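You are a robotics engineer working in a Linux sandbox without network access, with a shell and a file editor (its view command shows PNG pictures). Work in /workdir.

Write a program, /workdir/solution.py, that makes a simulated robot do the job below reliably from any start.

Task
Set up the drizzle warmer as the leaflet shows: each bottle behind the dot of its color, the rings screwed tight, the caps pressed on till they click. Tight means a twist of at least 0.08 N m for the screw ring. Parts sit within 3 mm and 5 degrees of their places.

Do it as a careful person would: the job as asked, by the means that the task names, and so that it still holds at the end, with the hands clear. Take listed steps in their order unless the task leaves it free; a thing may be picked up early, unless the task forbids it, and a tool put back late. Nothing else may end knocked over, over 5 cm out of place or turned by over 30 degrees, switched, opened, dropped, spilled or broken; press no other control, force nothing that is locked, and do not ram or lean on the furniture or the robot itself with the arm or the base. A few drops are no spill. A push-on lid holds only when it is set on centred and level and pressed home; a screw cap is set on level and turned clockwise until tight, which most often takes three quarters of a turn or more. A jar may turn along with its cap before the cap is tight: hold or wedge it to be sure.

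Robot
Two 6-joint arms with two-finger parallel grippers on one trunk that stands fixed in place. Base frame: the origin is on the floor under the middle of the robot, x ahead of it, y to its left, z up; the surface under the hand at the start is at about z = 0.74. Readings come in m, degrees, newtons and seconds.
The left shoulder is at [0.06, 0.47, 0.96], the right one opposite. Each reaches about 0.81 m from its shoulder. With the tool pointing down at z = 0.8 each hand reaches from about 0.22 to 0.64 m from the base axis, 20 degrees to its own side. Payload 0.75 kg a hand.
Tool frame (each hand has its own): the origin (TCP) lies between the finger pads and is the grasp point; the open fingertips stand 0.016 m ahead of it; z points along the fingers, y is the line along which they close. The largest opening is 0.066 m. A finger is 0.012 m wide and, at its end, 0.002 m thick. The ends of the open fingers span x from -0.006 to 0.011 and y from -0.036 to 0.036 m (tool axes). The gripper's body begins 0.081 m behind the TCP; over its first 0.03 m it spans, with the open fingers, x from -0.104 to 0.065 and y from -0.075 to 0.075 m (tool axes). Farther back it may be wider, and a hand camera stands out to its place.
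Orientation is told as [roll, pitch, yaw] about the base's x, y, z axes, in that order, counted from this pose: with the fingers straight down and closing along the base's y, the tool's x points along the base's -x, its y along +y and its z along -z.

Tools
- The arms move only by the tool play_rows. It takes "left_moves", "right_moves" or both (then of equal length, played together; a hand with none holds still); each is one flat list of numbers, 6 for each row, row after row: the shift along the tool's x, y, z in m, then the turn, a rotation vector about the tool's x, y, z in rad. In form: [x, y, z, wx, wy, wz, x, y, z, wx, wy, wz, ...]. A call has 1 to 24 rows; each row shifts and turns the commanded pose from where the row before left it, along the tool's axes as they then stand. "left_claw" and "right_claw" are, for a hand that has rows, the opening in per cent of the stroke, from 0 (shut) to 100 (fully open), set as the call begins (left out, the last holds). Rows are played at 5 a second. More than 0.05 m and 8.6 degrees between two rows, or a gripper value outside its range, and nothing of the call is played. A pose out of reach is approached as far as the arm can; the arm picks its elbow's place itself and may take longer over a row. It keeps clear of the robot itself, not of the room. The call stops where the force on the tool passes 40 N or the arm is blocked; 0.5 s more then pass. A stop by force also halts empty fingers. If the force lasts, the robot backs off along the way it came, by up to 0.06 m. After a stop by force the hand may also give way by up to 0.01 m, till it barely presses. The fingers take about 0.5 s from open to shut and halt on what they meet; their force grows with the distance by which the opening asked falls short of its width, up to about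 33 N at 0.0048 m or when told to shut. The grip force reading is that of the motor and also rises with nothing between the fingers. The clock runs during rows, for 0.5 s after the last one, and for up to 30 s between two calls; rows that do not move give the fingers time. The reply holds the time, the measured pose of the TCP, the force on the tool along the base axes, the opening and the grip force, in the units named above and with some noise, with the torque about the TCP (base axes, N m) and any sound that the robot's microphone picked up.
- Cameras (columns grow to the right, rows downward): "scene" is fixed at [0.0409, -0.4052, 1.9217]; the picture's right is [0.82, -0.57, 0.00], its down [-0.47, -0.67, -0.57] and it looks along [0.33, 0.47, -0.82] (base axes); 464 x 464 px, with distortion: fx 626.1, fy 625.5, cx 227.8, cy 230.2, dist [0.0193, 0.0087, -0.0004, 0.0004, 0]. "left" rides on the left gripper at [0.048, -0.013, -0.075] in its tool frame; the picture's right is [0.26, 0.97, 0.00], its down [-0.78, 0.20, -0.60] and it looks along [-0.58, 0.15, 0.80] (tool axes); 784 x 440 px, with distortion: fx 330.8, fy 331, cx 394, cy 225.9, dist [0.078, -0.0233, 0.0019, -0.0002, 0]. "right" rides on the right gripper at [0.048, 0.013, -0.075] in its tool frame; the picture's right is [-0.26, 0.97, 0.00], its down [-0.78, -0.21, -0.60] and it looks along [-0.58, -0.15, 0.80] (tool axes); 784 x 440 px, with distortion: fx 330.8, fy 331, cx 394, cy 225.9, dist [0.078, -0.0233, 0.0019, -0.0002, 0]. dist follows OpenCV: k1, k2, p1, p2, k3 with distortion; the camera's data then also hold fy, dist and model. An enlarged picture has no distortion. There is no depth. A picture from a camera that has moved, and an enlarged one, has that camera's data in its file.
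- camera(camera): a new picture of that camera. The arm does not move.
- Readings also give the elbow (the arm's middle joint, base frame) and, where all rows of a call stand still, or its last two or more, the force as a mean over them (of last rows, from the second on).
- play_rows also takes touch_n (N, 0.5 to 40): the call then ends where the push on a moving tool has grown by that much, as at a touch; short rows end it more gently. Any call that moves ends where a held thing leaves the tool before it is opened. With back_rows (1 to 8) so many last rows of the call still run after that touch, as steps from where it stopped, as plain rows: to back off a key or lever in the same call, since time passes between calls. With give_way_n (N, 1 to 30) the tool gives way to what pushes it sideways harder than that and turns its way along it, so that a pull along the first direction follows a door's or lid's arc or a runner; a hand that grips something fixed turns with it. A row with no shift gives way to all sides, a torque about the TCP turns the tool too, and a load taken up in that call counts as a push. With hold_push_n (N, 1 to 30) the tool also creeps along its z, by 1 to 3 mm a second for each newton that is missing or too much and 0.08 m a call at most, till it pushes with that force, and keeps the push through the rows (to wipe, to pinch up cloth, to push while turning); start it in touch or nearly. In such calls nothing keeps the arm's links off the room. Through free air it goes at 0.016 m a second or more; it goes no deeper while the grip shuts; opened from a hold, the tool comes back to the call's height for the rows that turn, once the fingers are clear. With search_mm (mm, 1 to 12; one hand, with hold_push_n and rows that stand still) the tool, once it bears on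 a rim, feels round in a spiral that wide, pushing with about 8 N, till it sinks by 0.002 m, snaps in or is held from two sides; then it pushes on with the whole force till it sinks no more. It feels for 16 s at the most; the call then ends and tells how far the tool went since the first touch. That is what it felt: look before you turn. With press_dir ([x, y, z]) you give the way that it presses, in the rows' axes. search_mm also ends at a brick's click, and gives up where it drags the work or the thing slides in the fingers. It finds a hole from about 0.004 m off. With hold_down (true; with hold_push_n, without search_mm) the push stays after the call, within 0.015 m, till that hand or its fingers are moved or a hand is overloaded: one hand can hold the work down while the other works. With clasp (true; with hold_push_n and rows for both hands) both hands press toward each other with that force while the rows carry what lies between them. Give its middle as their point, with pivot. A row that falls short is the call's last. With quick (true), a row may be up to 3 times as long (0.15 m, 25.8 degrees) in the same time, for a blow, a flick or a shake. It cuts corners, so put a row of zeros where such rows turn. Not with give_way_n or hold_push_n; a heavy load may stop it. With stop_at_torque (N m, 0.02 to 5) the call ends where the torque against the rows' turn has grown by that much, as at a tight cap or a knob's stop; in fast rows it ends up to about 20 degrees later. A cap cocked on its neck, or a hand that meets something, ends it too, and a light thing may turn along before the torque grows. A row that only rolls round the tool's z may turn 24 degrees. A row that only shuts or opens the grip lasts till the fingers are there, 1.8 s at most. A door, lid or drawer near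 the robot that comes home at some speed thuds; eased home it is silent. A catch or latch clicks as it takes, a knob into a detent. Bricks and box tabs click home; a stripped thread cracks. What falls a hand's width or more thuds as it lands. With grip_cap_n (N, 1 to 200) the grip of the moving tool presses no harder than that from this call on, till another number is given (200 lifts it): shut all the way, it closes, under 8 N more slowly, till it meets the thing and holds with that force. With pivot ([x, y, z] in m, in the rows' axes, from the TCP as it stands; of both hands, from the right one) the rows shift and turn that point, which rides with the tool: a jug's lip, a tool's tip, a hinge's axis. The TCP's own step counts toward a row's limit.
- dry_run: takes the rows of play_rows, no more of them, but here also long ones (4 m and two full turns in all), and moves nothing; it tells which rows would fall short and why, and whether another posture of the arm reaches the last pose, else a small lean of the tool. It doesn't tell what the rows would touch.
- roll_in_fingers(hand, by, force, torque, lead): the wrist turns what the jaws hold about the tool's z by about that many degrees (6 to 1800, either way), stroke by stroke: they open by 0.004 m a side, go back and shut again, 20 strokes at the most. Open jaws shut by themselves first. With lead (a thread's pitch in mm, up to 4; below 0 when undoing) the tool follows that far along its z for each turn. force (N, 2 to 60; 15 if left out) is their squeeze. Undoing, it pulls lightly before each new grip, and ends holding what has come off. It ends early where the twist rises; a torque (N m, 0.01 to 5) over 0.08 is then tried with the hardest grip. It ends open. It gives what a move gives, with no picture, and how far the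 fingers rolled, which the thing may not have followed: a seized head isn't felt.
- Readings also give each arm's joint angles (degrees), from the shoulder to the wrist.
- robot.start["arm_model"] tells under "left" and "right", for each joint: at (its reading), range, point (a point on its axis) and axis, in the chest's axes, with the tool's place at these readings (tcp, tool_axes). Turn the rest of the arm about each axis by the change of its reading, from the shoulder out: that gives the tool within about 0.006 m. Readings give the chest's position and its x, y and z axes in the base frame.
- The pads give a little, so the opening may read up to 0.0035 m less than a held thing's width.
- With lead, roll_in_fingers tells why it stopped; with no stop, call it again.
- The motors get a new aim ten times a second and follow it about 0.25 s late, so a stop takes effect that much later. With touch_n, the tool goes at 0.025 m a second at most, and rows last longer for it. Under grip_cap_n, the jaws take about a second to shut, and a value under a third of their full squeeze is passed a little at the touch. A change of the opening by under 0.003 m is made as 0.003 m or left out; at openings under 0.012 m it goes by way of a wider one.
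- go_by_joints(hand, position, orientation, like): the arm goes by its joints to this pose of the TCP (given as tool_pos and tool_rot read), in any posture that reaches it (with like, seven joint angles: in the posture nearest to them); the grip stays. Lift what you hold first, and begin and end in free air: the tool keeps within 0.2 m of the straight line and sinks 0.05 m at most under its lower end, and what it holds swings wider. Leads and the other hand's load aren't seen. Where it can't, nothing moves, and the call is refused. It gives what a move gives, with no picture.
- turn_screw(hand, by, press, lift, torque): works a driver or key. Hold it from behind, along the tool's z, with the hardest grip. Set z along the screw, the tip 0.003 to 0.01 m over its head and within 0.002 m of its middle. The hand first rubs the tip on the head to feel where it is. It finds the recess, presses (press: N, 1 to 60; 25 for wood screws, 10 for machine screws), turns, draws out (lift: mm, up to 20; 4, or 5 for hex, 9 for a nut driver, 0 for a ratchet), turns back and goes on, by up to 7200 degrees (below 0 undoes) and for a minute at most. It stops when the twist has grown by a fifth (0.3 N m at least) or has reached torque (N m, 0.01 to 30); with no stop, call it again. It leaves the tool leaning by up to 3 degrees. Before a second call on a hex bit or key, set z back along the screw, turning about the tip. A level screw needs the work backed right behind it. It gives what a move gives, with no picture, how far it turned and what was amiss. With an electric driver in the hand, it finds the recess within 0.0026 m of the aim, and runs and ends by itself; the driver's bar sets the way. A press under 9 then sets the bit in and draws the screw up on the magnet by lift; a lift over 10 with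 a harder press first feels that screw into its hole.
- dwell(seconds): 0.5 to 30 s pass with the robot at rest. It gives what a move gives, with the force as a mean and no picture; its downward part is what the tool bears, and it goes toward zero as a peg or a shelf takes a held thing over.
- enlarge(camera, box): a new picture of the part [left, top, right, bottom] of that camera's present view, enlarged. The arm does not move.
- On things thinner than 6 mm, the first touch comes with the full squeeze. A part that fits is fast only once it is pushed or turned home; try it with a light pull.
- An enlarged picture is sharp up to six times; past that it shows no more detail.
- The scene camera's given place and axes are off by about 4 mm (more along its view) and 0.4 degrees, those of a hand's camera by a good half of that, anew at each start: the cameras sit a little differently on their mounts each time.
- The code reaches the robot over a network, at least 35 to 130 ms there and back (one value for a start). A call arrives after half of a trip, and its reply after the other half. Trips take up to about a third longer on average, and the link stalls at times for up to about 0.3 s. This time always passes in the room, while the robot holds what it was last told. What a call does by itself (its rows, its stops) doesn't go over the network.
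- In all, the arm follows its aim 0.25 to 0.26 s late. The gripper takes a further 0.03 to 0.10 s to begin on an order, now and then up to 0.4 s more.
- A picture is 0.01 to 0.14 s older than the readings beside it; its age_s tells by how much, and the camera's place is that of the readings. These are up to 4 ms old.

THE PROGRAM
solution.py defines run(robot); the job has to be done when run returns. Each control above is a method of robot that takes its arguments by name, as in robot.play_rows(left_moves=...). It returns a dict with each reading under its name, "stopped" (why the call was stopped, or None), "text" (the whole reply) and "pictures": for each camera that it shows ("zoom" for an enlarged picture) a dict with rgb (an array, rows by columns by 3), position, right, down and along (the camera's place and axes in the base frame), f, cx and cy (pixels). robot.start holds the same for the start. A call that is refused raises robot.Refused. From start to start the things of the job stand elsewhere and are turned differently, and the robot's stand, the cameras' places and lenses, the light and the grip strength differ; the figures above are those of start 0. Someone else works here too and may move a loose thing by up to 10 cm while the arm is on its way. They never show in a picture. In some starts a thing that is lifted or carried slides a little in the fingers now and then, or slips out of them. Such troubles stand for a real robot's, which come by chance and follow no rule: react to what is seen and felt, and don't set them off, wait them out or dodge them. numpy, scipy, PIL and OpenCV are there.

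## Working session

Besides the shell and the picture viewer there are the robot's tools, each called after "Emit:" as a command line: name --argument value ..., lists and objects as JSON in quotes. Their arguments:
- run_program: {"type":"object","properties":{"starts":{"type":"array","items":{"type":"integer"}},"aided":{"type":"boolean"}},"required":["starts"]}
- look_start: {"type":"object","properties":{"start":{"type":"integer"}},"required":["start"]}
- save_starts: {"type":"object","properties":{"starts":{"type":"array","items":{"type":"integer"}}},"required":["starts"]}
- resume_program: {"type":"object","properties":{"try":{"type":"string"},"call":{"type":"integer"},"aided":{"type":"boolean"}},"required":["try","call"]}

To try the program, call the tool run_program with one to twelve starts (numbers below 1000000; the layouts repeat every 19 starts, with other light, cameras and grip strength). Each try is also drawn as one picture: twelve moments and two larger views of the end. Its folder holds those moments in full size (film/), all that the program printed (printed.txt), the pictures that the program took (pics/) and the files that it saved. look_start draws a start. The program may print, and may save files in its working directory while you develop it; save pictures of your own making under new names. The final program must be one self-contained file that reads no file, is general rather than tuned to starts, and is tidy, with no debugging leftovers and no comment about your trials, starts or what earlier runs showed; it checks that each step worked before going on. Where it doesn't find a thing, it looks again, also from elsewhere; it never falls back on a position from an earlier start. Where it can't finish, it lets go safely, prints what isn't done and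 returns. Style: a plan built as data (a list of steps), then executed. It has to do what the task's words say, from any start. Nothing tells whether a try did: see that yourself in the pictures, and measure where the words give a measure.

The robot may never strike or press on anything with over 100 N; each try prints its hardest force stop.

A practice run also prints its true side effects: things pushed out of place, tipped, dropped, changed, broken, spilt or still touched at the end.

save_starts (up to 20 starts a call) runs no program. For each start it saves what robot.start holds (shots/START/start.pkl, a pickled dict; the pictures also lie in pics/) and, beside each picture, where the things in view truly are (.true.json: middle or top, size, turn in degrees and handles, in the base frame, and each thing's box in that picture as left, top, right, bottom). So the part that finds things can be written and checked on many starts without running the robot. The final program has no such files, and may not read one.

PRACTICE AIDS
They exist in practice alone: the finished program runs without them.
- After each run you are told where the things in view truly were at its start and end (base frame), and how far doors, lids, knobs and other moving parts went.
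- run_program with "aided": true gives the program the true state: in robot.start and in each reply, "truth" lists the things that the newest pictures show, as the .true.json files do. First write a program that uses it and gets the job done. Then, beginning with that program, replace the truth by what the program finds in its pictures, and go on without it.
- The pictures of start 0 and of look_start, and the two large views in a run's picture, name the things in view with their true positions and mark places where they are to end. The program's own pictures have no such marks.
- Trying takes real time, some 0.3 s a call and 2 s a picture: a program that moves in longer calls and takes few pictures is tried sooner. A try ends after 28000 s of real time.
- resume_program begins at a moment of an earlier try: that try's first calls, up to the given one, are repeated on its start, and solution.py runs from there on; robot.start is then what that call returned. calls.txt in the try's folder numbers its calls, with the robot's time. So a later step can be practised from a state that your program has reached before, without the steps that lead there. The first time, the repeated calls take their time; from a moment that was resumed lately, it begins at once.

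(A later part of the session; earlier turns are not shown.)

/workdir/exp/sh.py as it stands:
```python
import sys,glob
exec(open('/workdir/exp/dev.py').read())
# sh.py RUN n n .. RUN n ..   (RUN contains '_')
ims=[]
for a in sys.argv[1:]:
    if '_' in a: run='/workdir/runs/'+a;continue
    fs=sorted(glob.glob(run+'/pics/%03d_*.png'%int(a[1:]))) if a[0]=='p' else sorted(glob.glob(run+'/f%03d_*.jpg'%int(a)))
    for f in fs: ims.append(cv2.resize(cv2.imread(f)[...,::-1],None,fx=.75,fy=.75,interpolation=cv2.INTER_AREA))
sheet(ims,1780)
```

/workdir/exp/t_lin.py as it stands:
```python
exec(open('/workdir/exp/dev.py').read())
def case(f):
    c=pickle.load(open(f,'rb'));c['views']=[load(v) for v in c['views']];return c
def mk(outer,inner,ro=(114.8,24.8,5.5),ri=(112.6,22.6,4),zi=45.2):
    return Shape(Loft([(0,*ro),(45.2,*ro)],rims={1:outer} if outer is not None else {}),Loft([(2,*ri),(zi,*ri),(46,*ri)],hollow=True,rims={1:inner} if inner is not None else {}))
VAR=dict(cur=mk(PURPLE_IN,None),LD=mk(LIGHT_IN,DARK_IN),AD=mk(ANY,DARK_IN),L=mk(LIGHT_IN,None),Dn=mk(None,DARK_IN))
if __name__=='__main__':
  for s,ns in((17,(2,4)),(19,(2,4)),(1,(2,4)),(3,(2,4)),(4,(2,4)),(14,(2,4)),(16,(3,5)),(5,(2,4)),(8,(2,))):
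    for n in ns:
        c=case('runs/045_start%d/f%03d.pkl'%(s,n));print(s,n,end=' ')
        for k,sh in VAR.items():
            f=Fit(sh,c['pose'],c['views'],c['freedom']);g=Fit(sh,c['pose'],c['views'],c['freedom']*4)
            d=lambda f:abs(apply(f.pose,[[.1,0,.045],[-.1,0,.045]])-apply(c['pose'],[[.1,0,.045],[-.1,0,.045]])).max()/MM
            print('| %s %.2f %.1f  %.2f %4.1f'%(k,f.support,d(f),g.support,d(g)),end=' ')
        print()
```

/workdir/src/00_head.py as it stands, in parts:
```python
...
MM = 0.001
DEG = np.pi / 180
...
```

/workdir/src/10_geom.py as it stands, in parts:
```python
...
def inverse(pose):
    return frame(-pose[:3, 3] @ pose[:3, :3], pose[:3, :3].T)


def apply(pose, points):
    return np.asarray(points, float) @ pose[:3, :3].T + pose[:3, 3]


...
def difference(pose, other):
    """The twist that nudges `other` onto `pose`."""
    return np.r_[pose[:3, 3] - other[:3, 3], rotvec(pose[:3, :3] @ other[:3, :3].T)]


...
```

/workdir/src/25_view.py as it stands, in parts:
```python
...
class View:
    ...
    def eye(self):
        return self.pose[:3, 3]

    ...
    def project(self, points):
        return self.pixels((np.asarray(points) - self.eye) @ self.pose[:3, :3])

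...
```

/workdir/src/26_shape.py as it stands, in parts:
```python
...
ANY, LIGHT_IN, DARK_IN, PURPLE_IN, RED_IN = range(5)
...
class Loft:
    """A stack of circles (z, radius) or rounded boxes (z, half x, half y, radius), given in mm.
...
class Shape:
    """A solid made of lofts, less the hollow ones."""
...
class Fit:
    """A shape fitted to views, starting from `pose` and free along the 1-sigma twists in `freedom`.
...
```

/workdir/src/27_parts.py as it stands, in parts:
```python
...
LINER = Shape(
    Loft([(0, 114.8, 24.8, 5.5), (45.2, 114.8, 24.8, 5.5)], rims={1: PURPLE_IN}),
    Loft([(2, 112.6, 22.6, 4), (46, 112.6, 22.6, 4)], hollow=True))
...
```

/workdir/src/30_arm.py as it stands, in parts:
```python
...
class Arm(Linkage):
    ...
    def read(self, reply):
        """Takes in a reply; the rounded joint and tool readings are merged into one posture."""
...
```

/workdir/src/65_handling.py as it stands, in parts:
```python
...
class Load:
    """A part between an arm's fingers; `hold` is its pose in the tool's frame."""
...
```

```bash
cd /workdir && cat > exp/t_lin4.py <<'EOF'
exec(open('/workdir/exp/t_lin.py').read().split("if __name__")[0])
sh=mk(None,DARK_IN,ri=(113,22.8,3.5),zi=44.4)
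for s,n in((17,2),(19,2),(1,2),(4,2),(3,2),(14,2),(5,2),(17,4),(1,4),(3,4)):
    c=case('runs/045_start%d/f%03d.pkl'%(s,n));v=c['views'][0];P=c['pose']
    sx=-np.sign(apply(inverse(P),v.eye)[0]);g=v.rgb.astype(np.float32).mean(2)
    def prof(pts):
        uv=v.project(apply(P,pts*MM*[sx,sx,1])).astype(np.float32);return cv2.remap(g,uv[...,0],uv[...,1],cv2.INTER_CUBIC).mean(0)
    xs=np.arange(106,120,.5);ys=np.arange(19,28,.5)
    print(s,n,'end',' '.join('%3d'%p for p in prof(np.array([[(x,y,45.2) for x in xs] for y in np.linspace(-12,12,20)]))))
    if n==2 and s in(17,4): 
      for x0,x1 in((-20,-5),(20,40),(70,95)):
        for sg in(1,-1): print('    side',x0,sg,' '.join('%3d'%p for p in prof(np.array([[(x,y*sg,45.2) for y in ys] for x in np.linspace(x0,x1,20)]))))
print('        ',' '.join('%3d'%x if x%1==0 else '   ' for x in xs));print('             ',' '.join('%3d'%x if x%1==0 else '   ' for x in ys))
EOF
python exp/t_lin4.py
```

```text
17 2 end  90  90  91  91  91  91  92  91  91  91  90  89  91  96 107 121 132 136 132 127 124 123 123 123 123 123 122 122
    side -20 1  81  77  73  69  66  64  74 193 170  81  65  78  74  74  78  87  93  97
    side -20 -1  92  87  79  69  63  59  64  82  81  67  73  42  83  84  86  88  90  92
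    side 20 1  60  60  61  63  72  69 108 215 225 158 144 129  77  70  70  71  73  74
    side 20 -1  69  72  70  65  61  60  82 133 145 204 238 130 129 140 139 139 140 140
    side 70 1  52  55  59  68  68  67 117 211 217 162 147 131 120 122 121 120 120 118
    side 70 -1  33  26  24  32  40  43  69 126 144 178 230 146 115 131 130 130 131 132
19 2 end  95  95  96  96  96  96  96  95  95  94  94  96 104 117 131 141 142 136 130 127 126 125 125 125 125 124 124 123
1 2 end  99 100 100 101 100 100 100 100 100 101 100 100 101 105 114 126 135 136 125 102  78  63  59  64  69  73  75  76
4 2 end 120 121 121 121 121 121 121 122 122 122 122 121 121 126 137 151 166 176 180 176 169 164 161 160 160 159 159 159
    side -20 1 105 105 104 102 102 103 119 207 222 130  87  96 102  98 100 102 104 104
    side -20 -1 114 108  99  89  82  79  88 106 103 101 132  83  97 104 105 108 110 111
    side 20 1  89  88  87  90  97 101 146 221 235 197 181 168 130 108 107 108 108 109
    side 20 -1  94  93  88  79  75  78 114 160 180 213 246 193 154 160 160 162 161 161
    side 70 1  69  74  80  88  91 105 160 218 226 206 193 174 142 125 125 124 123 124
    side 70 -1  43  38  37  41  49  58  94 153 186 202 227 209 167 156 157 157 156 157
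3 2 end 115 115 115 116 116 116 116 116 116 115 115 115 117 122 131 139 144 141 128 110  92  80  76  77  80  83  84  85
14 2 end 100 101 102 102 102 103 103 103 103 103 103 103 102 101  99  99 103 114 129 145 156 153 141 131 126 125 124 124
5 2 end 125 126 126 127 127 128 128 127 127 127 126 125 126 129 137 149 163 175 179 174 163 153 147 145 146 147 147 147
17 4 end  88  89  89  89  89  88  88  87  87  89  96 108 123 136 139 128 115 107 100  94  88  83  79  77  74  73  72  71
1 4 end  96  96  98 103 112 123 137 152 167 179 186 188 188 188 184 174 159 145 136 134 134 135 136 136 136 136 137 137
3 4 end 117 118 119 120 121 121 122 122 122 122 123 123 123 123 123 122 122 121 122 125 131 141 152 162 169 172 171 167
         106     107     108     109     110     111     112     113     114     115     116     117     118     119    
               19      20      21      22      23      24      25      26      27    
```

```bash
cd /workdir && cat > exp/t_lin3.py <<'EOF'
exec(open('/workdir/exp/t_lin.py').read().split("if __name__")[0])
def mk(outer,inner,ro=(114.6,24.65,5.3),ri=(112.5,22.2,3.2),zi=45.6):
    return Shape(Loft([(0,*ro),(zi,*ro)],rims={1:outer} if outer is not None else {}),Loft([(2,*ri),(zi,*ri)],hollow=True,rims={1:inner} if inner is not None else {}))
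VAR=dict(cur=LINER,a=mk(None,DARK_IN),b=mk(LIGHT_IN,DARK_IN),c=mk(ANY,DARK_IN),d=mk(PURPLE_IN,DARK_IN))
if __name__=='__main__':
 for s,ns in((17,(2,4)),(19,(2,4)),(1,(2,4)),(3,(2,4)),(4,(2,4)),(14,(2,4)),(16,(3,5)),(5,(2,4)),(8,(2,))):
    for n in ns:
        c=case('runs/045_start%d/f%03d.pkl'%(s,n));print('%2d'%s,n,end=' ')
        sx=-np.sign(apply(inverse(c['pose']),c['views'][0].eye)[0])
        for k,sh in VAR.items():
            f=Fit(sh,c['pose'],c['views'],c['freedom']*2)
            r=inverse(c['pose'])@f.pose;d=difference(r,np.eye(4))
            print('|%s %.2f %4.1f %4.1f %4.1f p%4.1f'%(k,f.support,d[0]/MM*sx,d[1]/MM*sx,d[2]/MM,d[4]/DEG*sx),end=' ')
        print()
EOF
python exp/t_lin3.py; cat exp/t_find.py | head -40
```

```text
17 2 |cur 0.44  0.9 -0.0 -0.7 p-0.2 |a 0.98  0.6 -0.1 -0.4 p 0.1 |b 0.81  1.2  0.2 -0.7 p-0.0 |c 0.83  1.2  0.2 -0.7 p-0.0 |d 0.70  0.5 -0.1 -0.4 p 0.0 
17 4 |cur 0.07 -0.0 -0.0 -0.4 p 0.1 |a 0.97 -0.3  0.0 -1.3 p-0.4 |b 0.78  0.7  0.2 -1.9 p-0.5 |c 0.82  0.5  0.3 -1.9 p-0.5 |d 0.52 -0.3 -0.0 -1.3 p-0.4 
19 2 |cur 0.38 -0.0  0.0 -0.2 p-0.0 |a 0.98 -0.0 -0.0 -0.5 p-0.0 |b 0.87  0.5  0.1 -0.6 p 0.0 |c 0.90  0.5  0.1 -0.5 p 0.0 |d 0.68 -0.2 -0.0 -0.4 p-0.0 
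19 4 |cur 0.06 -0.5  0.1 -0.5 p 0.5 |a 0.93  0.0 -0.2 -2.1 p 0.6 |b 0.74 -0.1 -0.1 -2.4 p 0.6 |c 0.79 -0.9 -0.0 -2.5 p 0.6 |d 0.47 -0.0 -0.2 -2.1 p 0.5 
 1 2 |cur 0.38  0.2  0.2  0.2 p-0.1 |a 0.98 -0.2  0.0 -0.1 p-0.0 |b 0.84  0.3  0.2 -0.2 p-0.0 |c 0.87  0.2  0.2 -0.2 p-0.0 |d 0.67 -0.4 -0.0 -0.0 p-0.1 
 1 4 |cur 0.09 -0.1 -0.1 -0.3 p 0.1 |a 0.96 -0.0 -0.1 -0.4 p 1.0 |b 0.76  0.2  0.1 -0.7 p 0.9 |c 0.81 -1.6  0.1 -0.6 p 1.0 |d 0.49 -0.1 -0.1 -0.4 p 1.0 
 3 2 |cur 0.38  1.3  0.1 -0.7 p-0.3 |a 0.98  1.0 -0.1 -0.8 p-0.0 |b 0.81  1.2  0.2 -1.1 p-0.2 |c 0.84  1.2  0.2 -1.0 p-0.2 |d 0.66  0.7 -0.1 -0.8 p-0.1 
 3 4 |cur 0.11  1.1  0.3 -0.1 p-0.9 |a 0.97  1.2  0.0 -1.4 p-1.4 |b 0.79  1.9  0.1 -1.4 p-1.4 |c 0.78  0.3 -0.1 -1.4 p-1.3 |d 0.54  1.3 -0.0 -1.3 p-1.4 
 4 2 |cur 0.30  0.4  0.0 -0.1 p-0.1 |a 0.98  1.4  0.0 -0.5 p 0.1 |b 0.84  1.3  0.1 -0.6 p-0.1 |c 0.84 -0.6  0.2 -0.6 p 0.0 |d 0.62  1.1  0.0 -0.4 p 0.0 
 4 4 |cur 0.07  0.2 -0.0  0.0 p-0.2 |a 0.98  0.9  0.1 -0.7 p 1.0 |b 0.77  0.7  0.2 -0.8 p 0.9 |c 0.80  0.6  0.2 -0.8 p 0.8 |d 0.49  0.7 -0.0 -0.6 p 1.0 
14 2 |cur 0.33  0.4  0.0  0.0 p-0.5 |a 0.98  0.0  0.0  0.1 p-0.3 |b 0.86  0.6  0.2 -0.1 p-0.3 |c 0.90  0.5  0.2 -0.1 p-0.3 |d 0.65 -0.0  0.0  0.2 p-0.3 
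14 4 |cur 0.06 -0.1  0.1 -0.6 p 0.1 |a 0.93 -0.5 -0.2 -0.9 p 1.4 |b 0.68 -0.5  0.1 -1.5 p 1.2 |c 0.79 -1.3 -0.2 -0.8 p 1.5 |d 0.48 -0.6 -0.2 -0.9 p 1.3 
16 3 |cur 0.36  0.3  0.0  0.0 p-0.1 |a 0.98  0.1 -0.0  0.2 p 0.0 |b 0.81  0.6  0.1 -0.0 p 0.1 |c 0.92  0.6  0.1 -0.0 p 0.1 |d 0.67 -0.1 -0.0  0.2 p 0.0 
16 5 |cur 0.06 -0.1 -0.1 -0.5 p 0.1 |a 0.95 -1.1 -0.0 -1.1 p 1.6 |b 0.73 -0.5  0.2 -1.6 p 1.5 |c 0.80 -1.2  0.1 -1.5 p 1.6 |d 0.48 -1.0 -0.1 -1.1 p 1.6 
 5 2 |cur 0.39 -0.2  0.0  0.0 p-0.3 |a 0.98  0.3 -0.1 -0.0 p 0.1 |b 0.79  0.8  0.2 -0.3 p-0.1 |c 0.82  0.7  0.2 -0.3 p-0.1 |d 0.68 -0.0 -0.0  0.0 p-0.0 
 5 4 |cur 0.21 -1.2  0.1 -0.7 p 2.0 |a 0.73 -5.8 -0.2 -2.9 p 7.2 |b 0.69 -5.1 -0.0 -2.8 p 7.4 |c 0.67 -4.9 -0.2 -3.7 p 6.9 |d 0.55 -5.8 -0.4 -3.0 p 7.1 
 8 2 |cur 0.32  0.4  0.0 -0.1 p-0.2 |a 0.86 -1.9  0.0  0.3 p 0.1 |b 0.71 -1.1  0.3 -0.1 p 0.0 |c 0.75  1.7  0.1 -0.0 p-0.1 |d 0.59 -1.6  0.1  0.2 p 0.0 
__name__='x';exec(open('/workdir/exp/calall.py').read())
NAMES={'warmer':'drizzle warmer','cover':'warmer cover','liner':'warmer liner','bottle':'bottle','ring':'screw ring','cap':'tip cap','thermometer':'candy thermometer','nozzle':'piping nozzle'}
def pair(t,T):
    c=[u for u in T if NAMES[t.kind.name] in u['name']]
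    m=apply(t.pose,[0,-.0135,.025]) if t.kind.name=='warmer' else t.middle
    u=min(c,key=lambda u:norm(u['centre']-m)) if c else None
    return m,(u if u and norm(u['centre']-m)<.009 else None)
def err(t,T):
    m,u=pair(t,T)
    return 'X' if u is None else '%.0f'%(norm((u['centre']-m)[:2])/MM)+('!' if abs(u['tilt']-lean_of(t.pose)/DEG)>20 else '')
def rigid(things,T):
    p=[(m,np.array(u['centre'])) for m,u in(pair(t,T) for t in things) if u];a=np.array([x[0][:2] for x in p]);b=np.array([x[1][:2] for x in p]);c=a-a.mean(0)
    J=np.vstack([np.c_[np.ones(len(a)),0*c[:,0],-c[:,1],c[:,0]],np.c_[0*c[:,0],np.ones(len(a)),c[:,0],c[:,1]]]);r=(a-b).T.ravel();x=np.linalg.lstsq(J,r)[0]
    return 'off %s yaw %.2f scale %.1f rms %.2f'%(x[:2]/MM,x[2]/DEG,x[3]*1000,np.std(r-J@x)/MM)
for n in map(int,sys.argv[1:]):
    D=raw(n);C=pickle.load(open(f'tmp/cal_{n}.pkl','rb'));A,V=views(D,C['errs']);T=truths(D);t0=time.time()
    for v,p in zip(V,C['poses']): v.pose=p
    for a in A.values(): a.table_tint=table_tint([v for v in V if v.arm is a]);a.sight_fingers([v for v in V if v.arm is a][:8])
    g=Grid((.16,-.36),(.8,.8),1.25*MM);S=Search(V,g);known=[];out=[]
    for k in KINDS.values():
        if k.name=='cap':
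            r0=rigid(known,T);P2,S2=landmark_tracks([t for t in known if t.kind.marks],V);S2[:,1]+=len(C['P']);P=np.vstack([C['P'],P2]);z=P2[:,2]*0+[TABLE+m[2]*MM for t in known for m in t.kind.marks]
            m=adjust_bundle(list(A.values()),V,P,np.vstack([C['S'],S2]),z,3)
            for t in known: t.pose=Fit(t.kind.shape,flat(*t.pose[:2,3],TABLE,yaw_of(t.pose)),best_views(V,t.middle,6),on_table(t.pose,t.kind.shape,3,1)).pose
            info='   %s -> %s dz %.2f n %d med %.2f'%(r0,rigid(known,T),np.std(P[-len(z):,2]-z)/MM,len(S2),np.median(m[-len(S2):]))
            info+='\n   '+' '.join(str(a.errors[16:]/np.r_[[MM]*3,[DEG]*3]) for a in A.values())
            S=Search(V,g);taken=np.any([g.under(t,.012) for t in known],0);S.rule_out(g.grown(g.grown((S.bare<.3)&~taken,-.028),.036))
        F=S.find(k,known,k.count,k.rests[:2 if k.name=='cap' else 1]);known+=F[:k.count]
        if k.name in('cap','thermometer','nozzle'): out.append(k.name[:3]+' '+' '.join(('|' if i==k.count else '')+'%s:%d/%d'%(err(t,T),t.dbg[0]*100,t.dbg[1]*100) for i,t in enumerate(F)))
    print(n,*out,'t%.0f'%(time.time()-t0));print(info,flush=True)
```

```bash
cd /workdir && grep -n "sight_cover" runs/045_start{1,3,4,6,9,16}/printed.txt | awk '{print $1,$2,$6,$8}' | sed 's/runs.045_start//; s/.printed.txt:[0-9]*://' | tr '\n' ';'; echo; grep -n -B6 -A12 "sh 0.00" runs/045_start1/printed.txt | cut -c1-150 | head -40; grep -n "find cap\|inspect cap" runs/045_start2/printed.txt | head
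```

```text
1 f12 0.89 0.51;1 f15 0.90 0.57;1 f18 0.77 0.26;1 f21 0.00 0.00;1 f25 0.88 0.03;3 f12 0.90 0.58;3 f15 0.80 0.56;3 f18 0.84 0.22;3 f21 0.85 0.04;4 f12 0.88 0.72;4 f15 0.85 0.59;4 f17 0.89 0.59;4 f20 0.86 0.24;4 f23 0.78 0.08;6 f14 0.89 0.53;6 f17 0.85 0.42;6 f19 0.86 0.40;6 f22 0.88 0.37;6 f25 0.78 0.07;9 f12 0.90 0.79;9 f15 0.90 0.61;9 f18 0.88 0.38;9 f21 0.70 0.18;16 f20 0.87 0.30;16 f23 0.90 0.55;16 f26 0.87 0.43;16 f29 0.91 0.19;
53-    lower miss [-2.0  0.9 -2.8] F [10.8 -7.8 11.4]
54-== 7 bottle behind dot 4 call 275 t 322 cpu 56 mem 241
55-  take bottle left [ 247.5  475.7  795.0] lean 0 pitch 15  cost 2.4 -> seat call 275
56-    f19 take bottle sup 0.61 sh 0.77 d [ 0.1 -1.3  0.0] [ 0.0  0.0 -0.8]
57-    took 22.0 off [ 0.2  0.0  0.3]
58-    f20 check_hold bottle sup 0.76 sh 0.86 d [ 0.8 -0.6 -0.0] [-0.3 -0.2 -0.4]
59:    f21 sight_cover cover sup 0.00 sh 0.00 d [-1.7  0.6 -0.3] [ 0.0  0.0 -0.5]
60-bottle behind dot 4: the cover is not where it was
61-    f22 check_hold bottle sup 0.74 sh 0.85 d [ 0.1 -0.0 -0.1] [ 0.0 -0.0 -0.2]
62-== 7 bottle behind dot 4 call 305 t 358 cpu 58 mem 286
63-    find warmer [(0.36, 0)]
64-  inspect warmer [ 523.3  148.4  765.4] True [ 522.1  148.3  764.9] lean 0
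65-  take bottle left [ 303.8  132.5  795.0] lean 0 pitch 15  cost 1.5 -> seat call 314
66-    f23 take bottle sup 0.69 sh 0.70 d [-1.4 -0.3 -0.1] [ 0.0  0.0 -0.9]
67-    took 22.0 off [-0.7  0.0 -0.6]
68-    f24 check_hold bottle sup 0.76 sh 0.85 d [ 1.4  0.1 -0.2] [-0.1 -0.8  0.3]
69-    f25 sight_cover cover sup 0.88 sh 0.03 d [ 0.3  1.5 -0.0] [ 0.0  0.0  0.0]
70-    tip_in [ 4.4 -3.5 -1.4] [-0.8 -1.2 -0.1] F [ 4.7 -4.7  4.8]
71-    lower miss [-1.9  1.4 -2.8] F [ 1.2 -1.2  8.4]
3:    find cap [(0.45, 0)]
4:  inspect cap [512.0 -91.7 746.9] False [512.0 -91.7 746.9] lean 90
5:    find cap [(0.73, 90), (0.43, 0), (0.34, 0)]
6:    find cap [(0.43, 0)]
7:  inspect cap [512.9 -91.5 746.9] False [512.0 -91.7 746.9] lean 90
8:    find cap [(0.43, 0)]
9:  inspect cap [513.9 -90.3 747.0] False [512.0 -91.7 746.9] lean 90
13:    find cap [(0.53, 90)]
14:  inspect cap [514.2 -91.9 747.0] True [512.1 -91.5 747.0] lean 90
```

```bash
cd /workdir
python exp/sh.py 045_start1 18 25 045_start3 21 045_start4 23 045_start6 25 045_start9 21
```

```text
(no output)
```

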